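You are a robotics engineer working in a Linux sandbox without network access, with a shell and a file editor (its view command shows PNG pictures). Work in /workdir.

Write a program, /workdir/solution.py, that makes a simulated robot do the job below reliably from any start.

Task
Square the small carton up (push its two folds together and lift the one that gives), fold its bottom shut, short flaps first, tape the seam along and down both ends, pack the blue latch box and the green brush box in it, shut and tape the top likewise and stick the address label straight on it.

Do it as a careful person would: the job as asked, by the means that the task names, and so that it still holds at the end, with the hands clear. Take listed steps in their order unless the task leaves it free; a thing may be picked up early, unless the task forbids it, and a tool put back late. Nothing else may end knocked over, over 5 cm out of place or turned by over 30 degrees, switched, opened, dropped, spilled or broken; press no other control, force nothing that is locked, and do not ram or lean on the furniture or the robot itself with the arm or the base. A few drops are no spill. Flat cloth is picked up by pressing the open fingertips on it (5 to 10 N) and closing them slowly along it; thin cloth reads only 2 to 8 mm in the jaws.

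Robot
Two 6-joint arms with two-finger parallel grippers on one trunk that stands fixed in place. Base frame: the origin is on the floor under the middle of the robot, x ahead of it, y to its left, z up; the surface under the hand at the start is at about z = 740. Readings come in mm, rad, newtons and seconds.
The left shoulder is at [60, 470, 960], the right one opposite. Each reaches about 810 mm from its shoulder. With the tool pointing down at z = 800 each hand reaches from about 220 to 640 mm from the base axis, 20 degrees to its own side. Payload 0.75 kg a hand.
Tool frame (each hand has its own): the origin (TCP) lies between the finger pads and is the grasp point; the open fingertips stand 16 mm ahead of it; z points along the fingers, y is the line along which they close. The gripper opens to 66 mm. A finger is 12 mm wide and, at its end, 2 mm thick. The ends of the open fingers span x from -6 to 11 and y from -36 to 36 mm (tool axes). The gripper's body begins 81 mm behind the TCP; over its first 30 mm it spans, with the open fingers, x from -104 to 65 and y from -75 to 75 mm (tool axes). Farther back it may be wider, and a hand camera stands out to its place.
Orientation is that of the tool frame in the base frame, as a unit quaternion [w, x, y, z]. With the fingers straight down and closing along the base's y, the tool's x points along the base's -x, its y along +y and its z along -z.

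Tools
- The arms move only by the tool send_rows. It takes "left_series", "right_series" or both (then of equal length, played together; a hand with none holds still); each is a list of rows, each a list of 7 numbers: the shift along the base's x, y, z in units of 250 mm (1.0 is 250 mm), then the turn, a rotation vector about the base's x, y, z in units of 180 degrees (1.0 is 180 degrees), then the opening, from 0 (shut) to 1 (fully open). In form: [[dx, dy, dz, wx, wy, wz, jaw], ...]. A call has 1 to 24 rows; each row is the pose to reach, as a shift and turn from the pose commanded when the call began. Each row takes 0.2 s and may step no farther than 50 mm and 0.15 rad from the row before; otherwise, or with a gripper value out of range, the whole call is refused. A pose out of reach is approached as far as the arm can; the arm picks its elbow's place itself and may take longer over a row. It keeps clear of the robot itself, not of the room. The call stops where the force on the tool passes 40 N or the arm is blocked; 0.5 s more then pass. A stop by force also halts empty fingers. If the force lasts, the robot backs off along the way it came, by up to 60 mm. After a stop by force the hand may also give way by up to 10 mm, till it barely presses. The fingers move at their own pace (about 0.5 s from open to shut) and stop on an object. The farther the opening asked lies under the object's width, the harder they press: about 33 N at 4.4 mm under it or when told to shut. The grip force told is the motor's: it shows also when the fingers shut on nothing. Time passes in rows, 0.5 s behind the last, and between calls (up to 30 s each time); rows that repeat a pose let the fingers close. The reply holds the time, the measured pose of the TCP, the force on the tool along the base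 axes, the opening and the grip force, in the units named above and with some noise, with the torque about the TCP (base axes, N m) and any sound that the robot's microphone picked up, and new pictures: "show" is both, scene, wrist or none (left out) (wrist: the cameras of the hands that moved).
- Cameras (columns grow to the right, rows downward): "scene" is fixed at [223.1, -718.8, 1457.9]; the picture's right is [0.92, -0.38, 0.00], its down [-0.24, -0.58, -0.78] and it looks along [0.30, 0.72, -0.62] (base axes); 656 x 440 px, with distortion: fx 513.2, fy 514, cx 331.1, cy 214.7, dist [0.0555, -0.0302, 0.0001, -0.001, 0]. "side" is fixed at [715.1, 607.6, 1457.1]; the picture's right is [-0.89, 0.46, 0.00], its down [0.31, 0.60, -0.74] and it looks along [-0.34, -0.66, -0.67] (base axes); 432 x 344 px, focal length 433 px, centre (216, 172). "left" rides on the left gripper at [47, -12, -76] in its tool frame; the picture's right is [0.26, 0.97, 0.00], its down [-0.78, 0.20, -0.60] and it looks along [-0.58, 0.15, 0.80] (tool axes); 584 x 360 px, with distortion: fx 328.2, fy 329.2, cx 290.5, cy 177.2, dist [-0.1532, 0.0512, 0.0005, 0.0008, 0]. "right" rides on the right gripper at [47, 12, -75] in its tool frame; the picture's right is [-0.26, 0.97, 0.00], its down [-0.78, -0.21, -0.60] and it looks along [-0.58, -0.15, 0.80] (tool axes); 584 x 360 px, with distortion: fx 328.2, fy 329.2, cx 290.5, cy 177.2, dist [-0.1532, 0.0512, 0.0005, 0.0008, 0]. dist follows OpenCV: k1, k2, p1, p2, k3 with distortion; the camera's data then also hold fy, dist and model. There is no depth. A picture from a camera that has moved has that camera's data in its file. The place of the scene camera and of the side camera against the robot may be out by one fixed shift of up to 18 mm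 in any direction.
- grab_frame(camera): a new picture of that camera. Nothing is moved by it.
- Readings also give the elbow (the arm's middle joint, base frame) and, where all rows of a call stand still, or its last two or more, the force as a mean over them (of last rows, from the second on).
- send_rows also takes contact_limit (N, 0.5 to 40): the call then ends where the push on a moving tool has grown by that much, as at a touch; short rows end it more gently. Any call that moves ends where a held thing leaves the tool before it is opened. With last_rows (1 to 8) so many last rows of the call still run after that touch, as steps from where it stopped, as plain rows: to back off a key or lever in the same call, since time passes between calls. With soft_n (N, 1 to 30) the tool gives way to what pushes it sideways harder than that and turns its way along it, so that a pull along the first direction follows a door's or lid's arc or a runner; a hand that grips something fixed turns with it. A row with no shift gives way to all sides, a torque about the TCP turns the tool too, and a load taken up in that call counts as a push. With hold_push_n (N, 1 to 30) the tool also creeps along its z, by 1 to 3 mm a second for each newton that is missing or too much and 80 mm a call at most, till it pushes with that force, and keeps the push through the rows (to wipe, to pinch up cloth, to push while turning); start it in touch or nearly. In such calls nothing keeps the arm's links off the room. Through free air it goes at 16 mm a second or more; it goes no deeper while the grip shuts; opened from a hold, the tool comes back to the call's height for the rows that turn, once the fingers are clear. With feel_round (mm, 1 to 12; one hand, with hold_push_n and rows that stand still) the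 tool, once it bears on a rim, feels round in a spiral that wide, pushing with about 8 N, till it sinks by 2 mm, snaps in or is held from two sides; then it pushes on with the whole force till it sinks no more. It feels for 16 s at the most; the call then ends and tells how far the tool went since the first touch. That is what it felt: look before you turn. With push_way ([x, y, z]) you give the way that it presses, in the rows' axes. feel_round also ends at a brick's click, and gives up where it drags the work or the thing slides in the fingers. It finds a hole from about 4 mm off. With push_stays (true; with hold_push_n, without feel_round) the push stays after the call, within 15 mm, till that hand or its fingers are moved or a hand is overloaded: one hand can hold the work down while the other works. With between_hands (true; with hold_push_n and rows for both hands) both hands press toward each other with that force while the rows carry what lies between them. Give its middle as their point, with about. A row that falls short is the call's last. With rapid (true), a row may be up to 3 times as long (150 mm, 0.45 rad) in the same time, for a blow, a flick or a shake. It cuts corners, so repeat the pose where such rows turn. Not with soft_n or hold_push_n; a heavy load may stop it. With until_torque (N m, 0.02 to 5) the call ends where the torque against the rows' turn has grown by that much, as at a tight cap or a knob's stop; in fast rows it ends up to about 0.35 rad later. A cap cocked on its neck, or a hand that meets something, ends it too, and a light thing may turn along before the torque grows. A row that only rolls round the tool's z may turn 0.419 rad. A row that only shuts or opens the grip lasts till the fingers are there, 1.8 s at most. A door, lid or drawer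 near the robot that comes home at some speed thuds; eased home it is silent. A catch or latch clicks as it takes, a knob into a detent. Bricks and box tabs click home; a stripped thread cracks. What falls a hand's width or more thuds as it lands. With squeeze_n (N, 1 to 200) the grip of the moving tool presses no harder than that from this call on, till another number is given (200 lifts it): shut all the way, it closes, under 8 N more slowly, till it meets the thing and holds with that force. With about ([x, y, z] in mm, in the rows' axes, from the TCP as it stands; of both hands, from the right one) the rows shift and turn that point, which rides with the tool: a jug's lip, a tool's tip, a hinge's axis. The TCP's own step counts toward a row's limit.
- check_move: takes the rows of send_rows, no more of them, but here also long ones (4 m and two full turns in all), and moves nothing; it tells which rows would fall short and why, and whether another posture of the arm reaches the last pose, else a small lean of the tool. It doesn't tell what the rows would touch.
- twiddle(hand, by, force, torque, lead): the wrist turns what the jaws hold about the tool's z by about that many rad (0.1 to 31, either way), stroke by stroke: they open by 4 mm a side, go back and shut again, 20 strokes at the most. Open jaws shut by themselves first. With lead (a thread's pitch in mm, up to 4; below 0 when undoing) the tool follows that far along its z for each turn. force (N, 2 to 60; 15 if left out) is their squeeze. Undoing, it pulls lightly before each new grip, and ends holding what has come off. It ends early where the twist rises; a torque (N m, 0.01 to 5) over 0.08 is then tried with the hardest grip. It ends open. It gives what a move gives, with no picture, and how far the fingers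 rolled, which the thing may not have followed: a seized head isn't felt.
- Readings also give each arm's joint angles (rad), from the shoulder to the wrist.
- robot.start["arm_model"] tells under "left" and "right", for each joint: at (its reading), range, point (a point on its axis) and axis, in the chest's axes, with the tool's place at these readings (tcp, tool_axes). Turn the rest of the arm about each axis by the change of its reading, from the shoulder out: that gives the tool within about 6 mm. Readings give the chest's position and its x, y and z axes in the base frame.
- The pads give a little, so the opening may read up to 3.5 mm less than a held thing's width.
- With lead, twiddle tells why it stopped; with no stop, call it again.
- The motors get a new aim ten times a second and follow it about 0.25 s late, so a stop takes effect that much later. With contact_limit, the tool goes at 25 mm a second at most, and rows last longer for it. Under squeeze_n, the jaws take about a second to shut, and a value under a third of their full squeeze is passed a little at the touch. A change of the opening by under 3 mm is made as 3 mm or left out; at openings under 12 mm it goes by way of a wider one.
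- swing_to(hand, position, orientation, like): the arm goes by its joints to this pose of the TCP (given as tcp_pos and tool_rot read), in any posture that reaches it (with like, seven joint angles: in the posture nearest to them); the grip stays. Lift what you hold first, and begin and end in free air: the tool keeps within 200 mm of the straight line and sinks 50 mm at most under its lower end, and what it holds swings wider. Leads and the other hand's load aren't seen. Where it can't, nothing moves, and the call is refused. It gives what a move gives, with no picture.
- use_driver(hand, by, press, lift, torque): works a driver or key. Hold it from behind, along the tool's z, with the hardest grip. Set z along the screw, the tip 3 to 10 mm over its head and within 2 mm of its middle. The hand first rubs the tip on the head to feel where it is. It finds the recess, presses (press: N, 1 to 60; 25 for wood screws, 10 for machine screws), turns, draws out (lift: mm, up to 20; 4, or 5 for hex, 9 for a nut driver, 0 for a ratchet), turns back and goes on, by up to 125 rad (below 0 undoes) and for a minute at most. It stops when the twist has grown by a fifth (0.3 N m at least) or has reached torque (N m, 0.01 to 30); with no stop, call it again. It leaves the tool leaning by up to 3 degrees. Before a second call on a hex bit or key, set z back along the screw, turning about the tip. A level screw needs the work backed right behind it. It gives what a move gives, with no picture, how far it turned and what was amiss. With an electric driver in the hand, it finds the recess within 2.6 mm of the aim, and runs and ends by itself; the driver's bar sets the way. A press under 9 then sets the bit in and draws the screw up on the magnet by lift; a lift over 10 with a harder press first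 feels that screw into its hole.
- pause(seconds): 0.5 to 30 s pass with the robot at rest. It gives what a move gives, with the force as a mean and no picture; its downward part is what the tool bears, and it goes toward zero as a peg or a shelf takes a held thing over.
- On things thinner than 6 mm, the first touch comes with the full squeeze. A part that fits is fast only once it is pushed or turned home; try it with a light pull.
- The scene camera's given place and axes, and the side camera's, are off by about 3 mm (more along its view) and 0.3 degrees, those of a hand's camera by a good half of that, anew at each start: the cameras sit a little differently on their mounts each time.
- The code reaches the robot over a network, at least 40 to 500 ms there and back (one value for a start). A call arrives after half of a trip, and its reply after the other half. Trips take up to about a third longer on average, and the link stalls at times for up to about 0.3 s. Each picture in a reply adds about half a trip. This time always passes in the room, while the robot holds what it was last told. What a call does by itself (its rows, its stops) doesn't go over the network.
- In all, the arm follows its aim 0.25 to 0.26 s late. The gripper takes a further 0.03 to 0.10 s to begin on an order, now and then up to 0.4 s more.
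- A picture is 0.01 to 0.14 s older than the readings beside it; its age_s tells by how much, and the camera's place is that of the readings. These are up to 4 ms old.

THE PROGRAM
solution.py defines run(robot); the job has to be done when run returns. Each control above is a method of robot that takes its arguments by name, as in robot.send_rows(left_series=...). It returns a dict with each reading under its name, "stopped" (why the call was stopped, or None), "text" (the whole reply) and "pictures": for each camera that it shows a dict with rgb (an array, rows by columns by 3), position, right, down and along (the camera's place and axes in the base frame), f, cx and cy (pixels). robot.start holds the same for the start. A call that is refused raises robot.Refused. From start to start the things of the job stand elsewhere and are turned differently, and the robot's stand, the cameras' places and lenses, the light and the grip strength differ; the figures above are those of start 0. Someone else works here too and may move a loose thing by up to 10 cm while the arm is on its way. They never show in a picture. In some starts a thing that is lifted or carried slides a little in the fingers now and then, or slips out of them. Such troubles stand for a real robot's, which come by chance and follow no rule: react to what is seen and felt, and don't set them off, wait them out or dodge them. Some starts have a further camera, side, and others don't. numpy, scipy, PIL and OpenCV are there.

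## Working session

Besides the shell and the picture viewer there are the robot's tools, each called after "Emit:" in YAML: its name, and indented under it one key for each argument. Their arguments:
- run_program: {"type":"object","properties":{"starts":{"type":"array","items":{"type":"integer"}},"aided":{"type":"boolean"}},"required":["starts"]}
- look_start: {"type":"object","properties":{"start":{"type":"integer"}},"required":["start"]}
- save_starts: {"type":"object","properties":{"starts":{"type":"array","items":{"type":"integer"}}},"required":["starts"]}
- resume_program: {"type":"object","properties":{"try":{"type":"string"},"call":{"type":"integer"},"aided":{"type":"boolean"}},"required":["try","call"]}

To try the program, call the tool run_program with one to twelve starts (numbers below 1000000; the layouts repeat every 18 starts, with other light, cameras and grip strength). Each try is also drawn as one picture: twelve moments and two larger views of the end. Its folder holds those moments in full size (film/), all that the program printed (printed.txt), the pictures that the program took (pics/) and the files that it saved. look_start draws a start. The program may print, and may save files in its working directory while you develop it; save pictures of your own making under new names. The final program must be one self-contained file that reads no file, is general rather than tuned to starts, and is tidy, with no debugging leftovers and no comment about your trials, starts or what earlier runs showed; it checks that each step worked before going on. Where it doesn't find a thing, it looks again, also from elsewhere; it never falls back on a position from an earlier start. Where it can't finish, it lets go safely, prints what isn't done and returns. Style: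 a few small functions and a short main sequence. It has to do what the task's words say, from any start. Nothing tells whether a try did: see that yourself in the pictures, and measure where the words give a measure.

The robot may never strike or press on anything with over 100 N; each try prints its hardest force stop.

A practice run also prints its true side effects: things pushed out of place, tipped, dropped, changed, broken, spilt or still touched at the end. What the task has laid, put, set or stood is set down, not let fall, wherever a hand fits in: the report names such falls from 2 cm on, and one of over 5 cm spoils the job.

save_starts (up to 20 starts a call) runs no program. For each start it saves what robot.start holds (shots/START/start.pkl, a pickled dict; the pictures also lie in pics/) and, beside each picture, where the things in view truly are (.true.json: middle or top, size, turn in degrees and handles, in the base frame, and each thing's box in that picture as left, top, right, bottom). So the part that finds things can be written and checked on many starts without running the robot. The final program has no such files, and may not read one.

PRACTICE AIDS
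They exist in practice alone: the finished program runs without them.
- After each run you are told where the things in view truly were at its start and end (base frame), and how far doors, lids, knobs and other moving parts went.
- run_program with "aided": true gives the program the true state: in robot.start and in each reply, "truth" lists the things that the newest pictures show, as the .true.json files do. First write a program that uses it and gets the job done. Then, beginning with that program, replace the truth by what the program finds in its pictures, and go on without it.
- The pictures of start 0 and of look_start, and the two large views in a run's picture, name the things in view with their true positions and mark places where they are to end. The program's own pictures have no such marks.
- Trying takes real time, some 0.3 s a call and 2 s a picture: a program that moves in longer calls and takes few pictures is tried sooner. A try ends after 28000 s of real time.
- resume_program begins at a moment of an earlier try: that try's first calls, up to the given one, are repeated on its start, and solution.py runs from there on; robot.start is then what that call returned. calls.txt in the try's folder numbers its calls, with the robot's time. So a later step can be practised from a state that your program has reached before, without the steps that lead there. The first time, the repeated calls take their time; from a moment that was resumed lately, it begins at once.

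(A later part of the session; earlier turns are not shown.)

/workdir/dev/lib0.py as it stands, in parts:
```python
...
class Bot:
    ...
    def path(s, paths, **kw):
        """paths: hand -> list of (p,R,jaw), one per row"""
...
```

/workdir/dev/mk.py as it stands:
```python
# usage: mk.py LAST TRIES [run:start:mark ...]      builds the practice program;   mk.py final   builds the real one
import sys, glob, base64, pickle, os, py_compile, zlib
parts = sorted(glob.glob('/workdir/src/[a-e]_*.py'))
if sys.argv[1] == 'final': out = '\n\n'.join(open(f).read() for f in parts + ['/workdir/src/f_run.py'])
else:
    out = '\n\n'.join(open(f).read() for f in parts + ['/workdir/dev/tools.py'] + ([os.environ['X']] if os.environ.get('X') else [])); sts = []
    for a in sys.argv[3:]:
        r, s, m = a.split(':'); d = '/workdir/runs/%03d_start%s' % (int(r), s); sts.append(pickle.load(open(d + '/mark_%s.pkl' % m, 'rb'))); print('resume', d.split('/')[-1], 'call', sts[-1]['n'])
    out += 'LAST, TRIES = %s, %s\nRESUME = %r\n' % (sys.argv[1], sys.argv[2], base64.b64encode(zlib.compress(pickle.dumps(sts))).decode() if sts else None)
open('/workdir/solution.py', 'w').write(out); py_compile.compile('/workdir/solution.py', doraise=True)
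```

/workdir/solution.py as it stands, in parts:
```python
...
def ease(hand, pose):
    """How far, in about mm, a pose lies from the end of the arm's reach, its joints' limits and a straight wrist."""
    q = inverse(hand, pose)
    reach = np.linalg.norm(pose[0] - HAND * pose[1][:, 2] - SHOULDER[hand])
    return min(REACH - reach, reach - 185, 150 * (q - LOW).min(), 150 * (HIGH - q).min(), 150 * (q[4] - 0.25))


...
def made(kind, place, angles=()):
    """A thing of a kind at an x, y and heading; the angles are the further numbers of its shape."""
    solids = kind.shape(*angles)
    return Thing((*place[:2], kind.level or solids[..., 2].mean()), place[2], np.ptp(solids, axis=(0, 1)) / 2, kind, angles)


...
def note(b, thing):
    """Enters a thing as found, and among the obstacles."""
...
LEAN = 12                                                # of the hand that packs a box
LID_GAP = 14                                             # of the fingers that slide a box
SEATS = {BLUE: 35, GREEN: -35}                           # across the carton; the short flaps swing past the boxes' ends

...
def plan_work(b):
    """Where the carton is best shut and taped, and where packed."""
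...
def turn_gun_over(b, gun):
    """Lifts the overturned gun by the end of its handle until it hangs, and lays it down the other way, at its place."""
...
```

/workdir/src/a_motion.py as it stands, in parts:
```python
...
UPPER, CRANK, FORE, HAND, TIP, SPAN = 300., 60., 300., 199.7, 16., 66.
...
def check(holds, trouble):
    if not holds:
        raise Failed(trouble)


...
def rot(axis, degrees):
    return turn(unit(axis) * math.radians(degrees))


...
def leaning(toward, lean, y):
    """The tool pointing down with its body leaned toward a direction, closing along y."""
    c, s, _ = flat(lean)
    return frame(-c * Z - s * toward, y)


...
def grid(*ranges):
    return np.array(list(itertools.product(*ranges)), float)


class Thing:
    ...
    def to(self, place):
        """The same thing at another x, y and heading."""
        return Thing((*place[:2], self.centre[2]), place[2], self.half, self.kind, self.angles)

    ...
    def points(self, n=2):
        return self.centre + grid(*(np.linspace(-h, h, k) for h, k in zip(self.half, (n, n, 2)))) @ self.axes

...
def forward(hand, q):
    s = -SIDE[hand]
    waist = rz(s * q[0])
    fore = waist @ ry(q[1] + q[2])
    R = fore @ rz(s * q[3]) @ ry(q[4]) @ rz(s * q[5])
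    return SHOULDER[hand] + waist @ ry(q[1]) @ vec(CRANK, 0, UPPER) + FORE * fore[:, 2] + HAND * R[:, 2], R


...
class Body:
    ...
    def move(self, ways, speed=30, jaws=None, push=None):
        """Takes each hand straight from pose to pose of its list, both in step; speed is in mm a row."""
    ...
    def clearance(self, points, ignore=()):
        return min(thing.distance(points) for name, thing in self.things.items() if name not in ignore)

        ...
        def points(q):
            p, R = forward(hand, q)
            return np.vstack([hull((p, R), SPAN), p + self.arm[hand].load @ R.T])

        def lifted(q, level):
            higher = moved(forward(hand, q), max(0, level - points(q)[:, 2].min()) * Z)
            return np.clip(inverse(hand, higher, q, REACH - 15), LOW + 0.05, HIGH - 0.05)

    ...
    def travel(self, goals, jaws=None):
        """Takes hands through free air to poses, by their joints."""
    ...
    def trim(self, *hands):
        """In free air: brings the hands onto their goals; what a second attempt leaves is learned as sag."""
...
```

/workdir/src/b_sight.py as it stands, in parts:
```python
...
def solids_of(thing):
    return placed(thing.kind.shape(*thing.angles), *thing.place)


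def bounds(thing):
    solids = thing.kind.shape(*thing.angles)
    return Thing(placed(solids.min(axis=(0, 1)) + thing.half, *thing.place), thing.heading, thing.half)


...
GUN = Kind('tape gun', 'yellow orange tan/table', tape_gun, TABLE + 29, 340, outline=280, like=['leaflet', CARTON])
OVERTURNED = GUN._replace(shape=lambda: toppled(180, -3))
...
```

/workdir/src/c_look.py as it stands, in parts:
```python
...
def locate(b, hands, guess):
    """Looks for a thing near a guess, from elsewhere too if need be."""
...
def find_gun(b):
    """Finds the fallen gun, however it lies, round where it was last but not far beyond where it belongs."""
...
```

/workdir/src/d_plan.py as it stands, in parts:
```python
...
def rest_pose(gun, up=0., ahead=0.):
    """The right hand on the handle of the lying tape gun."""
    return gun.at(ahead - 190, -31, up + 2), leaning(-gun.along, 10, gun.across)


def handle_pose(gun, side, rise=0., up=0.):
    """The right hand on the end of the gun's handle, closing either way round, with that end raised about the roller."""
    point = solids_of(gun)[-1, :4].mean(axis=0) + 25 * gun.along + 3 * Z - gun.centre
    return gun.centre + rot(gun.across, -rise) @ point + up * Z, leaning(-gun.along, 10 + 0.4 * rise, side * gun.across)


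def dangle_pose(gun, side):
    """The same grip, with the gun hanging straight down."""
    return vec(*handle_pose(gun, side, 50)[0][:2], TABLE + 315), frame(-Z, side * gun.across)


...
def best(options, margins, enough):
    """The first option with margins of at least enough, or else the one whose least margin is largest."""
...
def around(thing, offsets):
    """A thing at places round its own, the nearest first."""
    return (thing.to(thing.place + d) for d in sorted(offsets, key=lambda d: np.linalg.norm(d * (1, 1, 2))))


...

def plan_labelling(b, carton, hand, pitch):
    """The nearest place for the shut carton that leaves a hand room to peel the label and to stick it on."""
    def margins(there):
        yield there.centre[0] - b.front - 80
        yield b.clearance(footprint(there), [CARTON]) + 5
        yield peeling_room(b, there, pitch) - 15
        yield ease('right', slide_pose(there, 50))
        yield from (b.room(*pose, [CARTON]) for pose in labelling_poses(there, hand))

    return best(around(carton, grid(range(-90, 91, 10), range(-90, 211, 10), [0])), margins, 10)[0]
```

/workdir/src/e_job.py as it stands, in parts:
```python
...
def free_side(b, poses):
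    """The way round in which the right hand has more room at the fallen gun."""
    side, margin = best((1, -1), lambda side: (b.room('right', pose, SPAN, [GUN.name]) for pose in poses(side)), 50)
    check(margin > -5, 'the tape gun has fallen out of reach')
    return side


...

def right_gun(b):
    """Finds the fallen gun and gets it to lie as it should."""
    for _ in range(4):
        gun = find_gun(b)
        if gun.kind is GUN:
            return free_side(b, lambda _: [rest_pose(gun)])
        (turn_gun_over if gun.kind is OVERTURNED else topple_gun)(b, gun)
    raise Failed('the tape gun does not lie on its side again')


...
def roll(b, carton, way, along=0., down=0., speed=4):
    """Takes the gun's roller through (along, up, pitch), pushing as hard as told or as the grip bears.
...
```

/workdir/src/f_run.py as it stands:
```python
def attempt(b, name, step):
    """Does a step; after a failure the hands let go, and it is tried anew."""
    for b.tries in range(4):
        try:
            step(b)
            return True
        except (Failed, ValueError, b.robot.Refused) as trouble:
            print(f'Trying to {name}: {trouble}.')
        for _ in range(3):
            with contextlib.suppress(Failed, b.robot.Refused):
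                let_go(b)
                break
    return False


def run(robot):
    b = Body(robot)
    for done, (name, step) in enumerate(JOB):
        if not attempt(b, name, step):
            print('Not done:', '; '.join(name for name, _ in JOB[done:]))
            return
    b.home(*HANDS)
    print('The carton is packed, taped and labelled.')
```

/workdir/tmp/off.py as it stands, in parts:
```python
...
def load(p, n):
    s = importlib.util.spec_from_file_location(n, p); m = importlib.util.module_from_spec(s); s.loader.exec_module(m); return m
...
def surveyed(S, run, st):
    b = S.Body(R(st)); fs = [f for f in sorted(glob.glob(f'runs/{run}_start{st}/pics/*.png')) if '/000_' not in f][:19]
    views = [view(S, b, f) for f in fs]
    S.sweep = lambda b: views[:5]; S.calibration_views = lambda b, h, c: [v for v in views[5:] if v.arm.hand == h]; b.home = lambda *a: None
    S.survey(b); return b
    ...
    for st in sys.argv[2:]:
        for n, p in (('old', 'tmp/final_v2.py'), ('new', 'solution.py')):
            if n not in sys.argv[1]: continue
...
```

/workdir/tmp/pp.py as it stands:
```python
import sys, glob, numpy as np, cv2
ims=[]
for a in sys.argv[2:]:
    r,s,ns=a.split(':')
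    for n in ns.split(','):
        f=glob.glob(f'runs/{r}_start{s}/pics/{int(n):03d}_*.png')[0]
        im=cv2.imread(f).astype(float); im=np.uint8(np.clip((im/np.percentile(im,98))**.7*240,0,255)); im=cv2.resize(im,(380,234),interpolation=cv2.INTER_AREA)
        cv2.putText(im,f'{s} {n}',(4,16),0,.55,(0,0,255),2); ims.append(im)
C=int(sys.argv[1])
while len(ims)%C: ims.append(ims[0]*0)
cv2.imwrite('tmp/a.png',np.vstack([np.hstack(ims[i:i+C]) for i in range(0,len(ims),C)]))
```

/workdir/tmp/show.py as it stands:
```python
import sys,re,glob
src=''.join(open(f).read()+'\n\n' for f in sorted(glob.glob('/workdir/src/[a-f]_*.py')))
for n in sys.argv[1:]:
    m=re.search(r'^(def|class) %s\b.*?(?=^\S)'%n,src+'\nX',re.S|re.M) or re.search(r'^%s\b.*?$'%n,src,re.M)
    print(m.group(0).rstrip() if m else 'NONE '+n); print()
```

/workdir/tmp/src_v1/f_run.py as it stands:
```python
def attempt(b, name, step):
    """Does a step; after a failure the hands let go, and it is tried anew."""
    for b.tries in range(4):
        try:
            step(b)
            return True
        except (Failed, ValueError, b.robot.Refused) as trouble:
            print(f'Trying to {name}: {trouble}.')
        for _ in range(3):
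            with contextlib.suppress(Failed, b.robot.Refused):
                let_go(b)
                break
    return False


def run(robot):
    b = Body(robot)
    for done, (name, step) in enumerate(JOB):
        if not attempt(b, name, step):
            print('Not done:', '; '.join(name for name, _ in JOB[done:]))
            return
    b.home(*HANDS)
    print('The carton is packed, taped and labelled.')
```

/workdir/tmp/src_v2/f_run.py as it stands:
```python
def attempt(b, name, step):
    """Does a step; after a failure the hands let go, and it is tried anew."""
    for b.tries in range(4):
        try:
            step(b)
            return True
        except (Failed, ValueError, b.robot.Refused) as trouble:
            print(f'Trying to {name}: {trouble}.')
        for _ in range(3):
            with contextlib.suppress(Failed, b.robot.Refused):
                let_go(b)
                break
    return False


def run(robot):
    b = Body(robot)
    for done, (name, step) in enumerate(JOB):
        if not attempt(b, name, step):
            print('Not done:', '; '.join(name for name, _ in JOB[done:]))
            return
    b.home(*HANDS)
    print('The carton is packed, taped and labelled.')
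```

View /workdir/tmp/t.png

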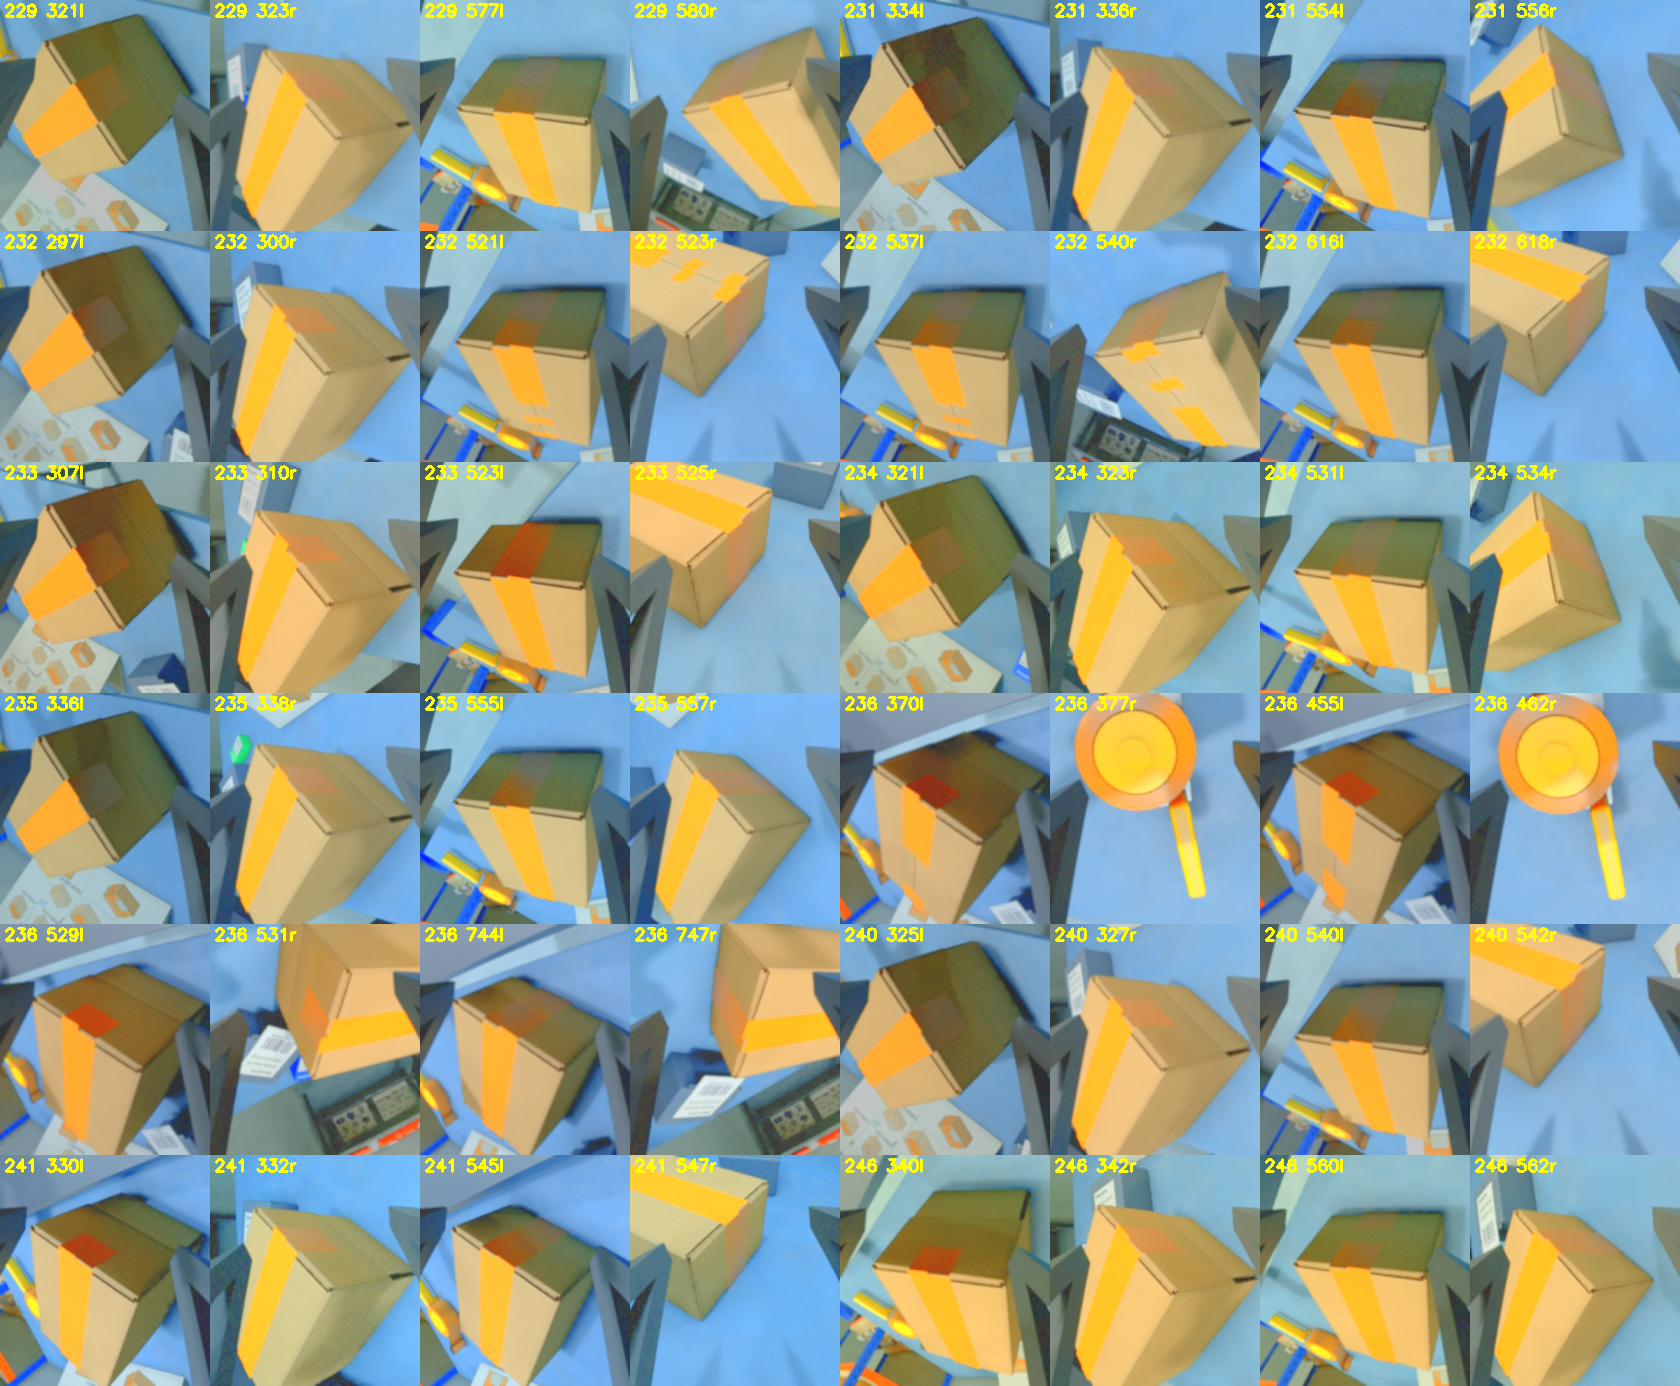

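View /workdir/tmp/l.png

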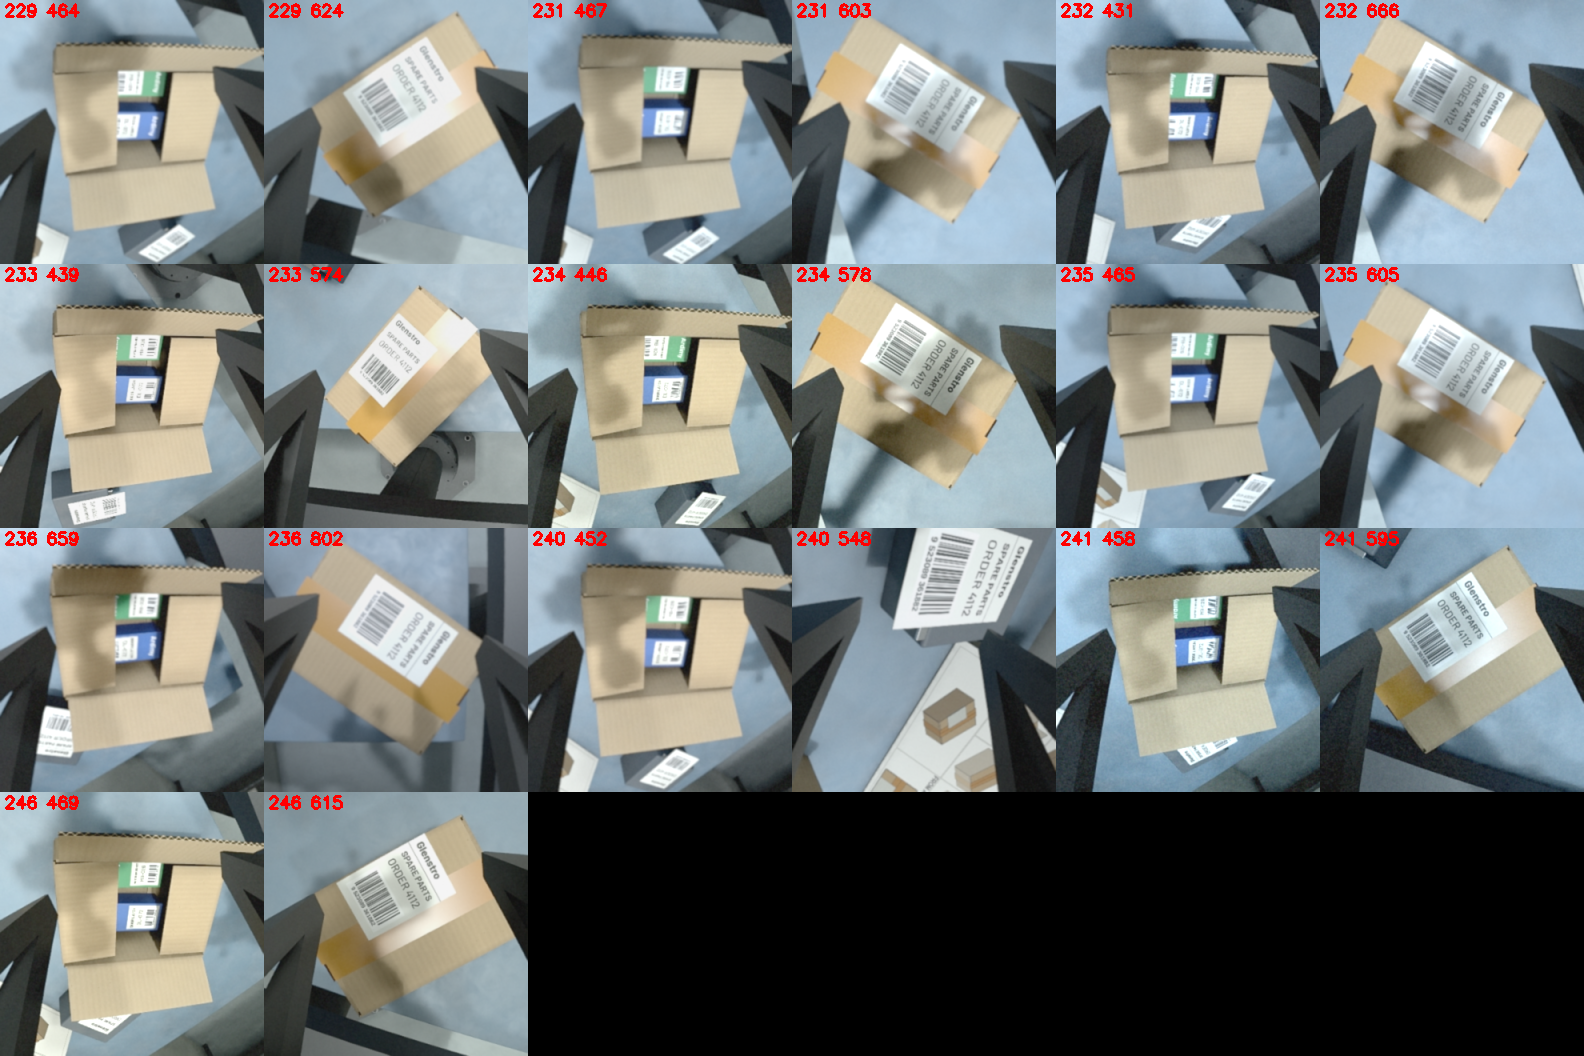

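```bash
cd /workdir; cat runs/075_start240/printed.txt; ls runs/075_start240/pics | grep png | tail -6; tail -3 runs/075_start240/calls.txt; python3 tmp/show.py around table_margin footprint
cp -r src tmp/src_v3
cat > tmp/e1.py <<'E'
import sys; sys.path.insert(0,'/workdir/dev'); from ed import *
sub(D, '''def dangle_pose(gun, side):''', '''def tow_pose(gun, inward, lean, side, up=0.):
    """The right hand on the lying gun's handle, so far in from its end and leaned toward the roll."""
    return solids_of(gun)[-1, :4].mean(axis=0) + inward * gun.along + (3 + up) * Z, leaning(gun.along, lean, side * gun.across)


def dangle_pose(gun, side):''')
sub(D, '''def plan_labelling(b, carton, hand, pitch):''', '''def lifting_room(b, gun):
    """The right hand's room to lift the lying gun."""
    poses = [rest_pose(gun)] if gun.kind is GUN else [handle_pose(gun, side) for side in (1, -1)]
    return min(b.room('right', pose, SPAN, [GUN.name]) for pose in poses)


def plan_towing(b, gun):
    """A grip on the lying gun's handle, and the nearest place to slide it to where it can be lifted."""
    def towing(there, grip):
        return (b.room('right', tow_pose(there, *grip, up), 50, own) for up in (0, 70))

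    def margins(spot):
        yield lifting_room(b, spot) - 5
        for there in map(gun.to, np.linspace(gun.place, spot.place, 5)[:0:-1]):
            yield 22 + 4 * min(b.clearance(bounds(there).points(9), own) - tightest, *towing(there, grip))

    own = [GUN.name]
    grip, room = best(grid((70, 45, 20), (0, 12, -12, 24, -24, 36, -36), (1, -1)), lambda grip: towing(gun, grip), 15)
    check(room > -5, 'the tape gun has fallen out of reach')
    tightest = min(b.clearance(bounds(gun).points(9), own), 10)
    shifts = grid(range(-200, 201, 20), range(-200, 201, 20), range(-45, 46, 15))
    return grip, best(around(gun, shifts), margins, 20)[0]


def plan_labelling(b, carton, hand, pitch):''')
sub(E_, '''def right_gun(b):
    """Finds the fallen gun and gets it to lie as it should."""
    for _ in range(4):
        gun = find_gun(b)
        if gun.kind is GUN:
            return free_side(b, lambda _: [rest_pose(gun)])
''', '''def tow_gun(b, gun):
    """Pinches the handle of the gun that lies too far off or hemmed in, and slides it to a better place."""
    grip, spot = plan_towing(b, gun)
    b.travel({'right': tow_pose(gun, *grip, 70)}, {'right': 50 / SPAN})
    b.trim('right')
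    b.move({'right': tow_pose(gun, *grip)}, 10)
    check(15 < b.grip('right', 0) < 27, 'the tape gun is not in the fingers')
    b.move({'right': [tow_pose(gun.to(place), *grip, 3) for place in np.linspace(gun.place, spot.place, 5)[1:]]}, 8)
    b.grip('right', 50 / SPAN)
    b.move({'right': tow_pose(spot, *grip, 90)}, 12)
    return locate(b, ['right'], spot)


def right_gun(b):
    """Finds the fallen gun and gets it to lie as it should."""
    for _ in range(4):
        gun = find_gun(b)
        if (gun.kind is GUN or gun.kind is OVERTURNED) and lifting_room(b, gun) < 0:
            gun = tow_gun(b, gun)
        if gun.kind is GUN:
            return free_side(b, lambda _: [rest_pose(gun)])
''')
E
python3 tmp/e1.py; python3 dev/mk.py final; python3 tmp/show.py turn_gun_over | head -5
```

```text
The carton is packed, taped and labelled.
537_left.png
538_right.png
540_left.png
542_right.png
548_left.png
589_right.png
532 1338.3 s send_rows
533 1341.5 s send_rows
534 1343.2 s send_rows
def around(thing, offsets):
    """A thing at places round its own, the nearest first."""
    return (thing.to(thing.place + d) for d in sorted(offsets, key=lambda d: np.linalg.norm(d * (1, 1, 2))))

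def table_margin(b, box):
    corners = box.points()
    return min(corners[:, 0].min() - b.front, b.edge - corners[:, 1].max()) + 12

def footprint(carton):
    """Points round where a standing carton is worked on and turned."""
    return np.array([vec(*carton.centre[:2], z) + 140 * flat(a) for a in range(0, 360, 10) for z in (760, 810)])

def turn_gun_over(b, gun):
    """Lifts the overturned gun by the end of its handle until it hangs, and lays it down the other way, at its place."""
    arm, home = b.right, b.fallen[GUN.name]
    side = free_side(b, lambda side: [handle_pose(gun, side), handle_pose(home, -side)])
    b.travel({'right': handle_pose(gun, side, 0, 70)}, {'right': 1})
```

View /workdir/runs/075_start240/film.png

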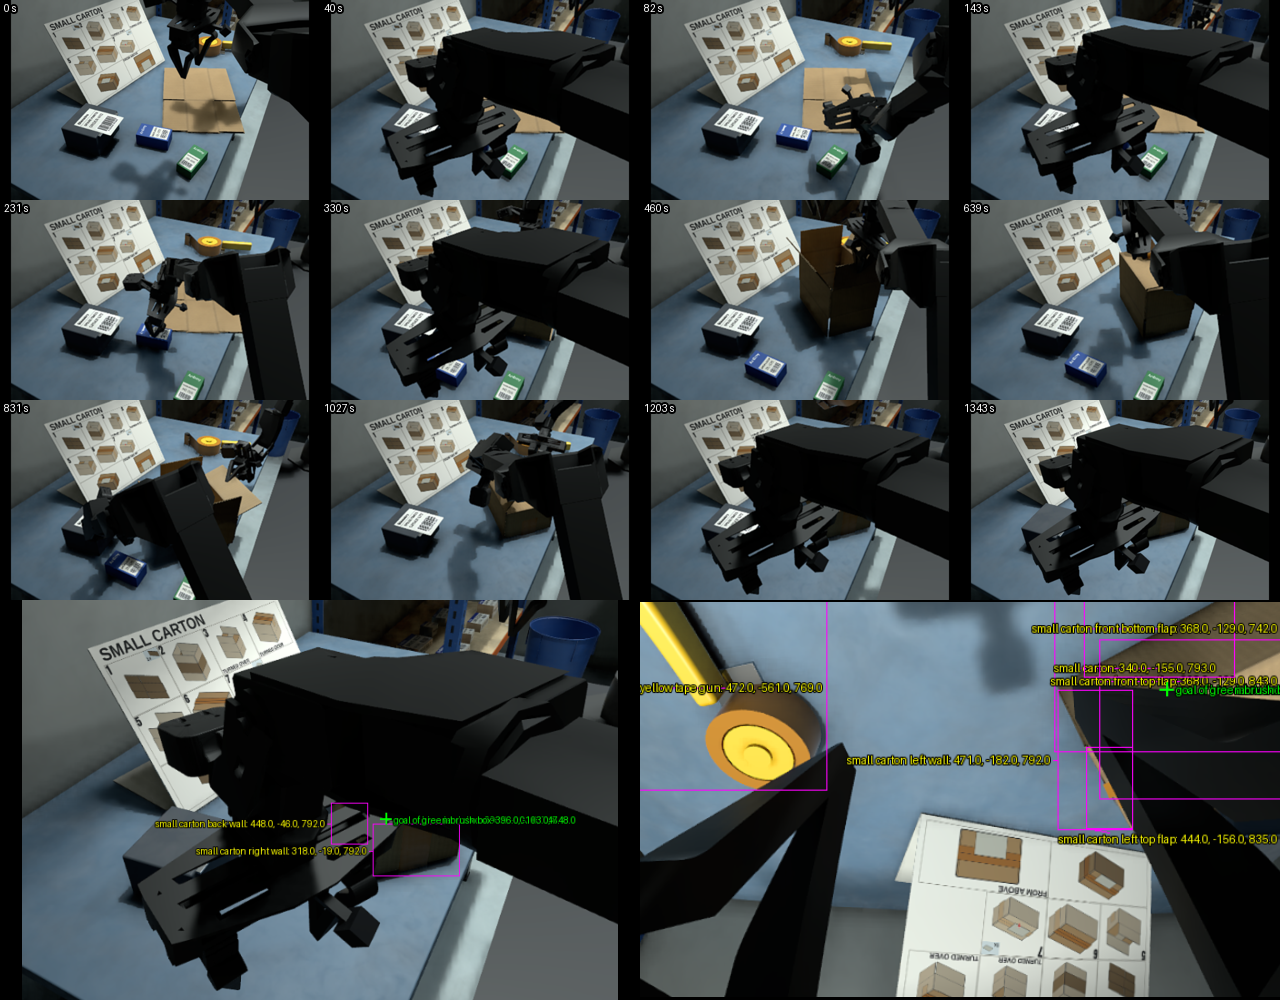

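```bash
cd /workdir; python3 tmp/pp.py 1 075:240:589; cat > tmp/g2.py <<'E'
import sys; sys.path.insert(0,'tmp')
from off import *
S=load('solution.py','s')
import os
rng=np.random.default_rng(0)
for st,place,ns in ((230,(441.18,-429.34,146.44),(295,296)),(243,(444.14,-341.11,137.98),(278,279))):
    b=surveyed(S,'075',st)
    home=b.found['tape gun']
    work,_=S.plan_work(b)
    S.note(b,S.made(S.INVERTED,work.place,[90,52,92,52,92])); print('work',work.place)
    def report(gun):
        t=time.time()
        r=S.lifting_room(b,gun)
        if r>=0: return 'ok %d'%r
        try: grip,spot=S.plan_towing(b,gun)
        except S.Failed: return 'FAIL %d'%r
        ways=[[round(S.ease('right',p)) for p in [S.handle_pose(spot,side,*p) for p in ((25,10),(45,30),(50,70))]+[S.dangle_pose(spot,side)]] for side in (1,-1)] if gun.kind is not S.GUN else ''
        return f'{r:.0f} grip {grip} room {b.room("right",S.tow_pose(gun,*grip),50,["tape gun"]):.0f} shift {spot.place-gun.place} then {S.lifting_room(b,spot):.0f} {ways} {time.time()-t:.1f}s'
    gun=S.made(S.OVERTURNED,place); print(st,report(gun))
    for i in range(25):
        k=(S.GUN,S.OVERTURNED)[i%2]; h=rng.uniform(-180,180); g=S.made(k,(0,0,h)); c=np.array([rng.uniform(400,660),rng.uniform(-620,-330)])
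        g=g.to((*(c-S.bounds(g).centre[:2]),h))
        if b.clearance(S.bounds(g).points(9),['tape gun'])<-10: continue
        r=report(g)
        if not r.startswith('ok'): print('  ',i%2,c.round(),round(h),r,flush=True)
E
python3 tmp/g2.py
```

```text
work [ 390. -105.  137.]
230 -58 grip [70. 12.  1.] room 42 shift [-20.   0. -30.] then 33 [[16, 14, -9, 45], [16, 14, -9, 45]] 0.2s
   1 [ 611. -355.] -174 -90 grip [70. 12.  1.] room 21 shift [-40. -60.  45.] then 33 [[21, 17, -11, 71], [21, 17, -11, 71]] 0.8s
   1 [ 612. -619.] 157 -97 grip [70. 12.  1.] room 24 shift [-80.   0.  45.] then 38 [[23, 16, -11, 79], [23, 16, -11, 58]] 0.8s
   1 [ 624. -463.] -117 -54 grip [70. 24.  1.] room 25 shift [-20.   0.  15.] then 36 [[22, 10, -7, 5], [22, 10, -7, 5]] 0.1s
   1 [ 574. -432.] -135 -33 grip [70.  0.  1.] room 30 shift [-20.   0.  15.] then 40 [[26, 22, 4, 49], [26, 22, 4, 49]] 0.1s
   1 [ 578. -431.] 173 -43 grip [70.  0.  1.] room 36 shift [-60.  40. -15.] then 27 [[9, 3, -28, 69], [9, 3, -28, 47]] 0.3s
   0 [ 616. -392.] -150 -2 grip [70. 12.  1.] room 35 shift [-20.   0.  15.] then 33  0.0s
   1 [ 628. -603.] -94 -4 grip [ 70. -12.   1.] room -2 shift [ 0.  0. 15.] then 60 [[64, 31, 6, -40], [64, 31, 6, -40]] 0.1s
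   1 [ 564. -351.] -142 -46 grip [70.  0.  1.] room 27 shift [-40.   0.  15.] then 33 [[16, 15, -14, 63], [16, 15, -14, 63]] 0.1s
work [ 390. -105.  137.]
243 -31 grip [70.  0.  1.] room 15 shift [-20.   0. -15.] then 34 [[18, 14, -5, 38], [18, 14, -5, 38]] 0.1s
   1 [ 652. -616.] 154 -132 grip [70. 24.  1.] room 25 shift [-80.  60. -45.] then 30 [[13, 13, -17, 53], [13, 13, -17, 53]] 1.1s
   0 [ 655. -342.] 131 FAIL -55
   1 [ 653. -362.] -126 FAIL -117
   1 [ 640. -543.] 109 -29 grip [70. 12.  1.] room 35 shift [  0.   0. -15.] then 33 [[17, 6, -10, 5], [17, 6, -10, 5]] 0.1s
   0 [ 515. -350.] 14 -4 grip [70.  0. -1.] room 80 shift [  0.   0. -15.] then 44  0.0s
   1 [ 590. -442.] -165 -63 grip [70. 12. -1.] room 28 shift [-20.   0.  30.] then 27 [[9, 8, -25, 59], [9, 8, -25, 59]] 0.2s
   0 [ 619. -601.] -156 -2 grip [70. 12.  1.] room 18 shift [-20.   0.  15.] then 30  0.0s
   1 [ 512. -340.] -56 -68 grip [70.  0. -1.] room 20 shift [  0. -40.  15.] then 30 [[102, 130, 125, 61], [102, 130, 125, 61]] 0.1s
```

View /workdir/runs/075_start240/pics/589_right.png

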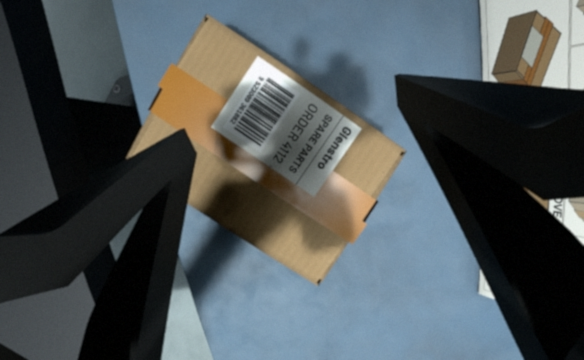

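```bash
cd /workdir; cat > tmp/e2.py <<'E'
import sys; sys.path.insert(0,'/workdir/dev'); from ed import *
fn(D, 'lifting_room', '''def lifting_room(b, gun):
    """The right hand's room to lift the lying gun; an overturned one needs a grip in which it can be laid down, too."""
    def room(pose):
        return b.room('right', pose, SPAN, [GUN.name])

    if gun.kind is GUN:
        return room(rest_pose(gun))
    return max(min(room(handle_pose(gun, side)), ease('right', handle_pose(gun, side, 50, 70)) + 20,
                   10 * room(handle_pose(b.fallen[GUN.name], -side)) + 50) for side in (1, -1))
''')
fn(D, 'plan_towing', '''def plan_towing(b, gun):
    """A grip on the lying gun's handle, and the gun's way, turning about its roll, to where it can be lifted."""
    def slid(by):
        return gun.to((*(reel + rot(Z, by[2]) @ (gun.centre - reel))[:2] + by[:2], gun.heading + by[2]))

    def towing(there, grip):
        return (b.room('right', tow_pose(there, *grip, up), TOW_GAP, own) for up in (0, 70))

    def margins(by):
        yield lifting_room(b, slid(by)) - 10
        for there in map(slid, np.linspace(by, by / 4, 4)):
            yield 22 + 4 * min(b.clearance(bounds(there).points(9), own) - tightest, *towing(there, grip))

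    own, reel = [GUN.name], solids_of(gun)[0].mean(axis=0)
    grip, room = best(grid((70, 45, 20), (0, 12, -12, 24, -24, 36, -36), (1, -1)), lambda grip: towing(gun, grip), 15)
    check(room > -5, 'the tape gun has fallen out of reach')
    tightest = min(b.clearance(bounds(gun).points(9), own), 10)
    by, _ = best(sorted(grid(range(-160, 161, 20), range(-160, 161, 20), range(-90, 91, 15)), key=np.linalg.norm), margins, 20)
    return grip, [slid(part) for part in np.linspace(by / 6, by, 6)]
''')
sub(D, '''LID_GAP = 14                                             # of the fingers that slide a box
''', '''LID_GAP, TOW_GAP = 14, 50                                # of the fingers that slide a box, and that reach for the gun to slide it
''')
fn(E_, 'tow_gun', '''def tow_gun(b, gun):
    """Slides the gun that lies too far off or hemmed in by its handle; gives it as it then lies."""
    for _ in range(3):
        if lifting_room(b, gun) > 0:
            break
        grip, way = plan_towing(b, gun)
        b.travel({'right': tow_pose(gun, *grip, 70)}, {'right': TOW_GAP / SPAN})
        b.trim('right')
        b.move({'right': tow_pose(gun, *grip)}, 10)
        check(15 < b.grip('right', 0, squeeze_n=200) < 27, 'the tape gun is not in the fingers')
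        b.move({'right': [tow_pose(there, *grip) for there in way]}, 8)
        b.grip('right', TOW_GAP / SPAN)
        b.move({'right': tow_pose(way[-1], *grip, 90)}, 12)
        gun = locate(b, ['right'], way[-1])
    return gun
''')
sub(E_, '''        if (gun.kind is GUN or gun.kind is OVERTURNED) and lifting_room(b, gun) < 0:
''', '''        if gun.kind is GUN or gun.kind is OVERTURNED:
''')
E
python3 tmp/e2.py; python3 dev/mk.py final; sed -n 227,282p src/a_motion.py; python3 tmp/show.py recognise look; cat > tmp/g3.py <<'E'
import sys; sys.path.insert(0,'tmp')
from off import *
S=load('solution.py','s')
rng=np.random.default_rng(0)
for st,place in ((230,(441.18,-429.34,146.44)),(243,(444.14,-341.11,137.98))):
    b=surveyed(S,'075',st)
    home=b.found['tape gun']; b.fallen['tape gun']=home
    work,_=S.plan_work(b)
    S.note(b,S.made(S.INVERTED,work.place,[90,52,92,52,92]))
    def report(gun):
        t=time.time()
        r=S.lifting_room(b,gun)
        if r>=0: return 'ok %d'%r
        try: grip,way=S.plan_towing(b,gun)
        except S.Failed: return 'FAIL %d'%r
        spot=way[-1]; reel=lambda g:S.solids_of(g)[0].mean(0)[:2]
        ways=[[round(S.ease('right',p)) for p in [S.handle_pose(spot,side,*p) for p in ((25,10),(45,30),(50,70))]+[S.dangle_pose(spot,side)]] for side in (1,)] if gun.kind is not S.GUN else ''
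        return f'{r:.0f} grip {grip} room {b.room("right",S.tow_pose(gun,*grip),50,["tape gun"]):.0f} shift {(reel(spot)-reel(gun)).round()} {spot.heading-gun.heading:.0f} then {S.lifting_room(b,spot):.0f} {ways} {time.time()-t:.1f}s'
    gun=S.made(S.OVERTURNED,place); print(st,report(gun))
    for i in range(25):
        k=(S.GUN,S.OVERTURNED)[i%2]; h=rng.uniform(-180,180); g=S.made(k,(0,0,h)); c=np.array([rng.uniform(400,660),rng.uniform(-620,-330)])
        g=g.to((*(c-S.bounds(g).centre[:2]),h))
        if b.clearance(S.bounds(g).points(9),['tape gun'])<-10: continue
        r=report(g)
        if not r.startswith('ok'): print('  ',i%2,c.round(),round(h),r,flush=True)
    # dry run
    calls=[]
    def send(joints,jaws,push):
        for h,q in joints.items(): a=b.arm[h]; a.aim=q[-1]; a.q=q[-1]-a.offset
        calls.append((len(q),S.forward('right',b.right.aim)[0].round())); return True
    b.send=send; b.grip=lambda *a,**k:20; b.right.aim=b.right.q+b.right.offset
    S.locate=lambda b,h,g:S.note(b,g); S.note(b,gun)
    g=S.tow_gun(b,gun); S.turn_gun_over(b,g); print(calls)
E
python3 tmp/g3.py
```

```text
class Arm:
    """One arm: what it reads (q), how far that is off (offset), where it is to be (aim) and what it was told."""

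    def __init__(self, hand, start):
        self.hand, self.offset, self.jaw, self.tints, self.casts = hand, np.zeros(6), 1., 0, []
        self.drop()
        self.read(start)
        self.settle()
        (p, R), picture = self.reading, start['pictures'][hand]
        self.told = self.told[0], frame(-Z, R[:, 1])
        self.lens, self.askew = (R.T @ (picture['position'] - p), R.T @ axes_of(picture)), np.zeros(6)

    def read(self, reply):
        w, x, y, z = reply[self.hand + '_tool_rot']
        self.reading = vec(*reply[self.hand + '_tcp_pos']), Rotation.from_quat([x, y, z, w]).as_matrix()
        self.q = inverse(self.hand, self.reading, np.delete(reply[self.hand + '_joint angles'], 2), REACH + 2)
        self.gap, self.squeeze = reply[self.hand + '_finger_gap'], reply[self.hand + '_gripper_force']
        self.torque = 1000 * vec(*reply[self.hand + '_wrist_torque'])

    def drop(self):
        """The hand is empty: it pushes with its fingertips and has no load to bear or to keep clear of things."""
        self.holds, self.origin, self.load = None, None, np.zeros((0, 3))
        self.point, self.weight, self.mass = TIP * Z, 0., np.zeros(3)

    def settle(self):
        """After a stop, the robot counts from where the arm is."""
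        self.told = forward(self.hand, self.q - droop(self.hand, self.q))
        self.aim, self.sag, self.push = self.q + self.offset, np.zeros(6), np.zeros(3)

    @property
    def pose(self):
        return forward(self.hand, self.q + self.offset)

    @property
    def goal(self):
        return forward(self.hand, self.aim)

    @property
    def miss(self):
        return self.pose[0] - self.goal[0]

    def where(self, local=TIP * Z):
        p, R = self.pose
        return p + R @ local

    def commands(self, joints, push):
        """Poses to command for a run of true joint angles, leading each joint by its friction and its load."""
        poses, play, last = [], np.zeros(6), self.aim
        for q, force in zip(joints, np.linspace(self.push, push, len(joints) + 1)[1:]):
            play, last = np.clip(play + (q - last) / math.radians(0.15), -1, 1), q
            rest = q - self.offset + self.sag - droop(self.hand, q)
            rest += give(self.hand, q, force, self.point) + give(self.hand, q, self.weight * Z, self.mass)
            poses.append(forward(self.hand, rest + (LAG + 0.55 * droop(self.hand, q)) * play))
        self.push = push
        return poses + 2 * poses[-1:] + [forward(self.hand, rest)]

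def recognise(views, guess):
    """As match, but a thing that is not as it was thought to be is sought round that place, in all its states."""
    kind, (thing, seen) = guess.kind, match(views, guess)
    if seen and np.abs(thing.place - guess.place).max() > 10:
        thing, seen = match(views, thing)
    if seen:
        return thing, seen
    near, turns = np.arange(-150, 151, 10), np.arange(-1, 1, 1 / 12) * (45 if kind.name == CARTON else 180 if kind.name == GUN.name else 90)
    ranges = list(map(np.add, guess.place, (near, near, turns)))
    return clearest(views, [match(views, made(kind, hunt(views, kind.colours, kind.shape(*angles), *ranges), angles))
                            for angles in kind.states or [guess.angles]])

def look(b, hands, target, distance, lean=0, side=0, slack=30):
    """Pictures of a place; a hand that cannot look as steeply as asked looks more aslant."""
    goals = {}
    for hand, more in itertools.product(hands, (0, 15, 30, 45)):
        if hand not in goals:
            poses = list(look_poses(b, hand, target, distance + more, [lean + more], [side, side - slack, side + slack]))
            if poses:
                goals[hand] = min(poses, key=lambda p: np.abs(inverse(hand, p) - b.arm[hand].aim) @ (3, 3, 3, 1, 1, 0.7))
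    if goals:
        b.travel(goals, {h: 1 for h in goals})
    return [snap(b, h) for h in goals]

230 -58 grip [70. 12.  1.] room 42 shift [0. 0.] -45 then 36 [[44, 33, 16, 33]] 0.3s
   1 [ 611. -355.] -174 -90 grip [70. 12.  1.] room 21 shift [-40.  -0.] -60 then 38 [[41, 35, 18, 57]] 0.8s
   1 [ 612. -619.] 157 -97 grip [70. 12.  1.] room 24 shift [-40.  -0.] -60 then 33 [[34, 28, 13, 49]] 0.8s
   1 [ 624. -463.] -117 -64 grip [70. 24.  1.] room 25 shift [-0.  0.] 45 then 40 [[71, 43, 20, -11]] 0.3s
   1 [ 574. -432.] -135 -37 grip [70.  0.  1.] room 30 shift [-20. -20.] 30 then 33 [[40, 30, 13, 34]] 0.2s
   1 [ 578. -431.] 173 -43 grip [70.  0.  1.] room 36 shift [-20.  20.] -45 then 33 [[41, 38, 13, 67]] 0.4s
   0 [ 616. -392.] -150 -2 grip [70. 12.  1.] room 35 shift [-20.   0.] 15 then 36  0.0s
   1 [ 628. -603.] -94 -34 grip [ 70. -12.   1.] room -2 shift [0. 0.] 30 then 41 [[90, 49, 21, -44]] 0.1s
   1 [ 564. -351.] -142 -46 grip [70.  0.  1.] room 27 shift [-40. -40.] 30 then 32 [[34, 29, 12, 53]] 0.7s
[(38, array([ 647., -526.,  850.])), (7, array([ 647., -526.,  780.])), (18, array([ 559., -561.,  780.])), (8, array([ 559., -561.,  870.])), (6, array([ 568., -605.,  850.])), (7, array([ 568., -605.,  780.])), (38, array([ 547., -503., 1055.])), (34, array([ 497., -574., 1055.])), (51, array([ 405., -610.,  772.])), (7, array([ 405., -610.,  872.]))]
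243 -36 grip [70.  0.  1.] room 15 shift [-0.  0.] -30 then 31 [[40, 28, 11, 26]] 0.1s
   1 [ 520. -400.] 162 -9 grip [70.  0.  1.] room 63 shift [-20.  -0.] -15 then 32 [[55, 37, 12, 88]] 0.1s
   1 [ 652. -616.] 154 -132 grip [70. 24.  1.] room 25 shift [-20.  -0.] -75 then 33 [[45, 31, 13, 20]] 1.2s
   0 [ 655. -342.] 131 FAIL -55
   1 [ 653. -362.] -126 FAIL -117
   1 [ 640. -543.] 109 -41 grip [70. 12.  1.] room 35 shift [0. 0.] -30 then 34 [[55, 34, 14, 1]] 0.1s
   0 [ 515. -350.] 14 -4 grip [70.  0. -1.] room 80 shift [0. 0.] -15 then 39  0.0s
   1 [ 590. -442.] -165 -63 grip [70. 12. -1.] room 28 shift [-40.   0.] 60 then 42 [[46, 38, 22, 49]] 1.0s
   0 [ 619. -601.] -156 -2 grip [70. 12.  1.] room 18 shift [ 0. -0.] 30 then 46  0.1s
   1 [ 512. -340.] -56 -33 grip [70.  0. -1.] room 20 shift [  0. -20.] 45 then 31 [[68, 88, 77, 46]] 0.4s
[(22, array([ 633., -467.,  850.])), (7, array([ 633., -467.,  780.])), (12, array([ 573., -490.,  780.])), (8, array([ 573., -490.,  870.])), (4, array([ 587., -532.,  850.])), (7, array([ 587., -532.,  780.])), (38, array([ 555., -433., 1055.])), (26, array([ 473., -559., 1055.])), (51, array([ 375., -546.,  772.])), (7, array([ 375., -546.,  872.]))]
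```

```bash
cd /workdir; cp solution.py tmp/final_v4.py; python3 -m pyflakes solution.py 2>&1 | head; awk 'length>140' solution.py | wc -l
```

```text
python3.13: No module named pyflakes
0
```

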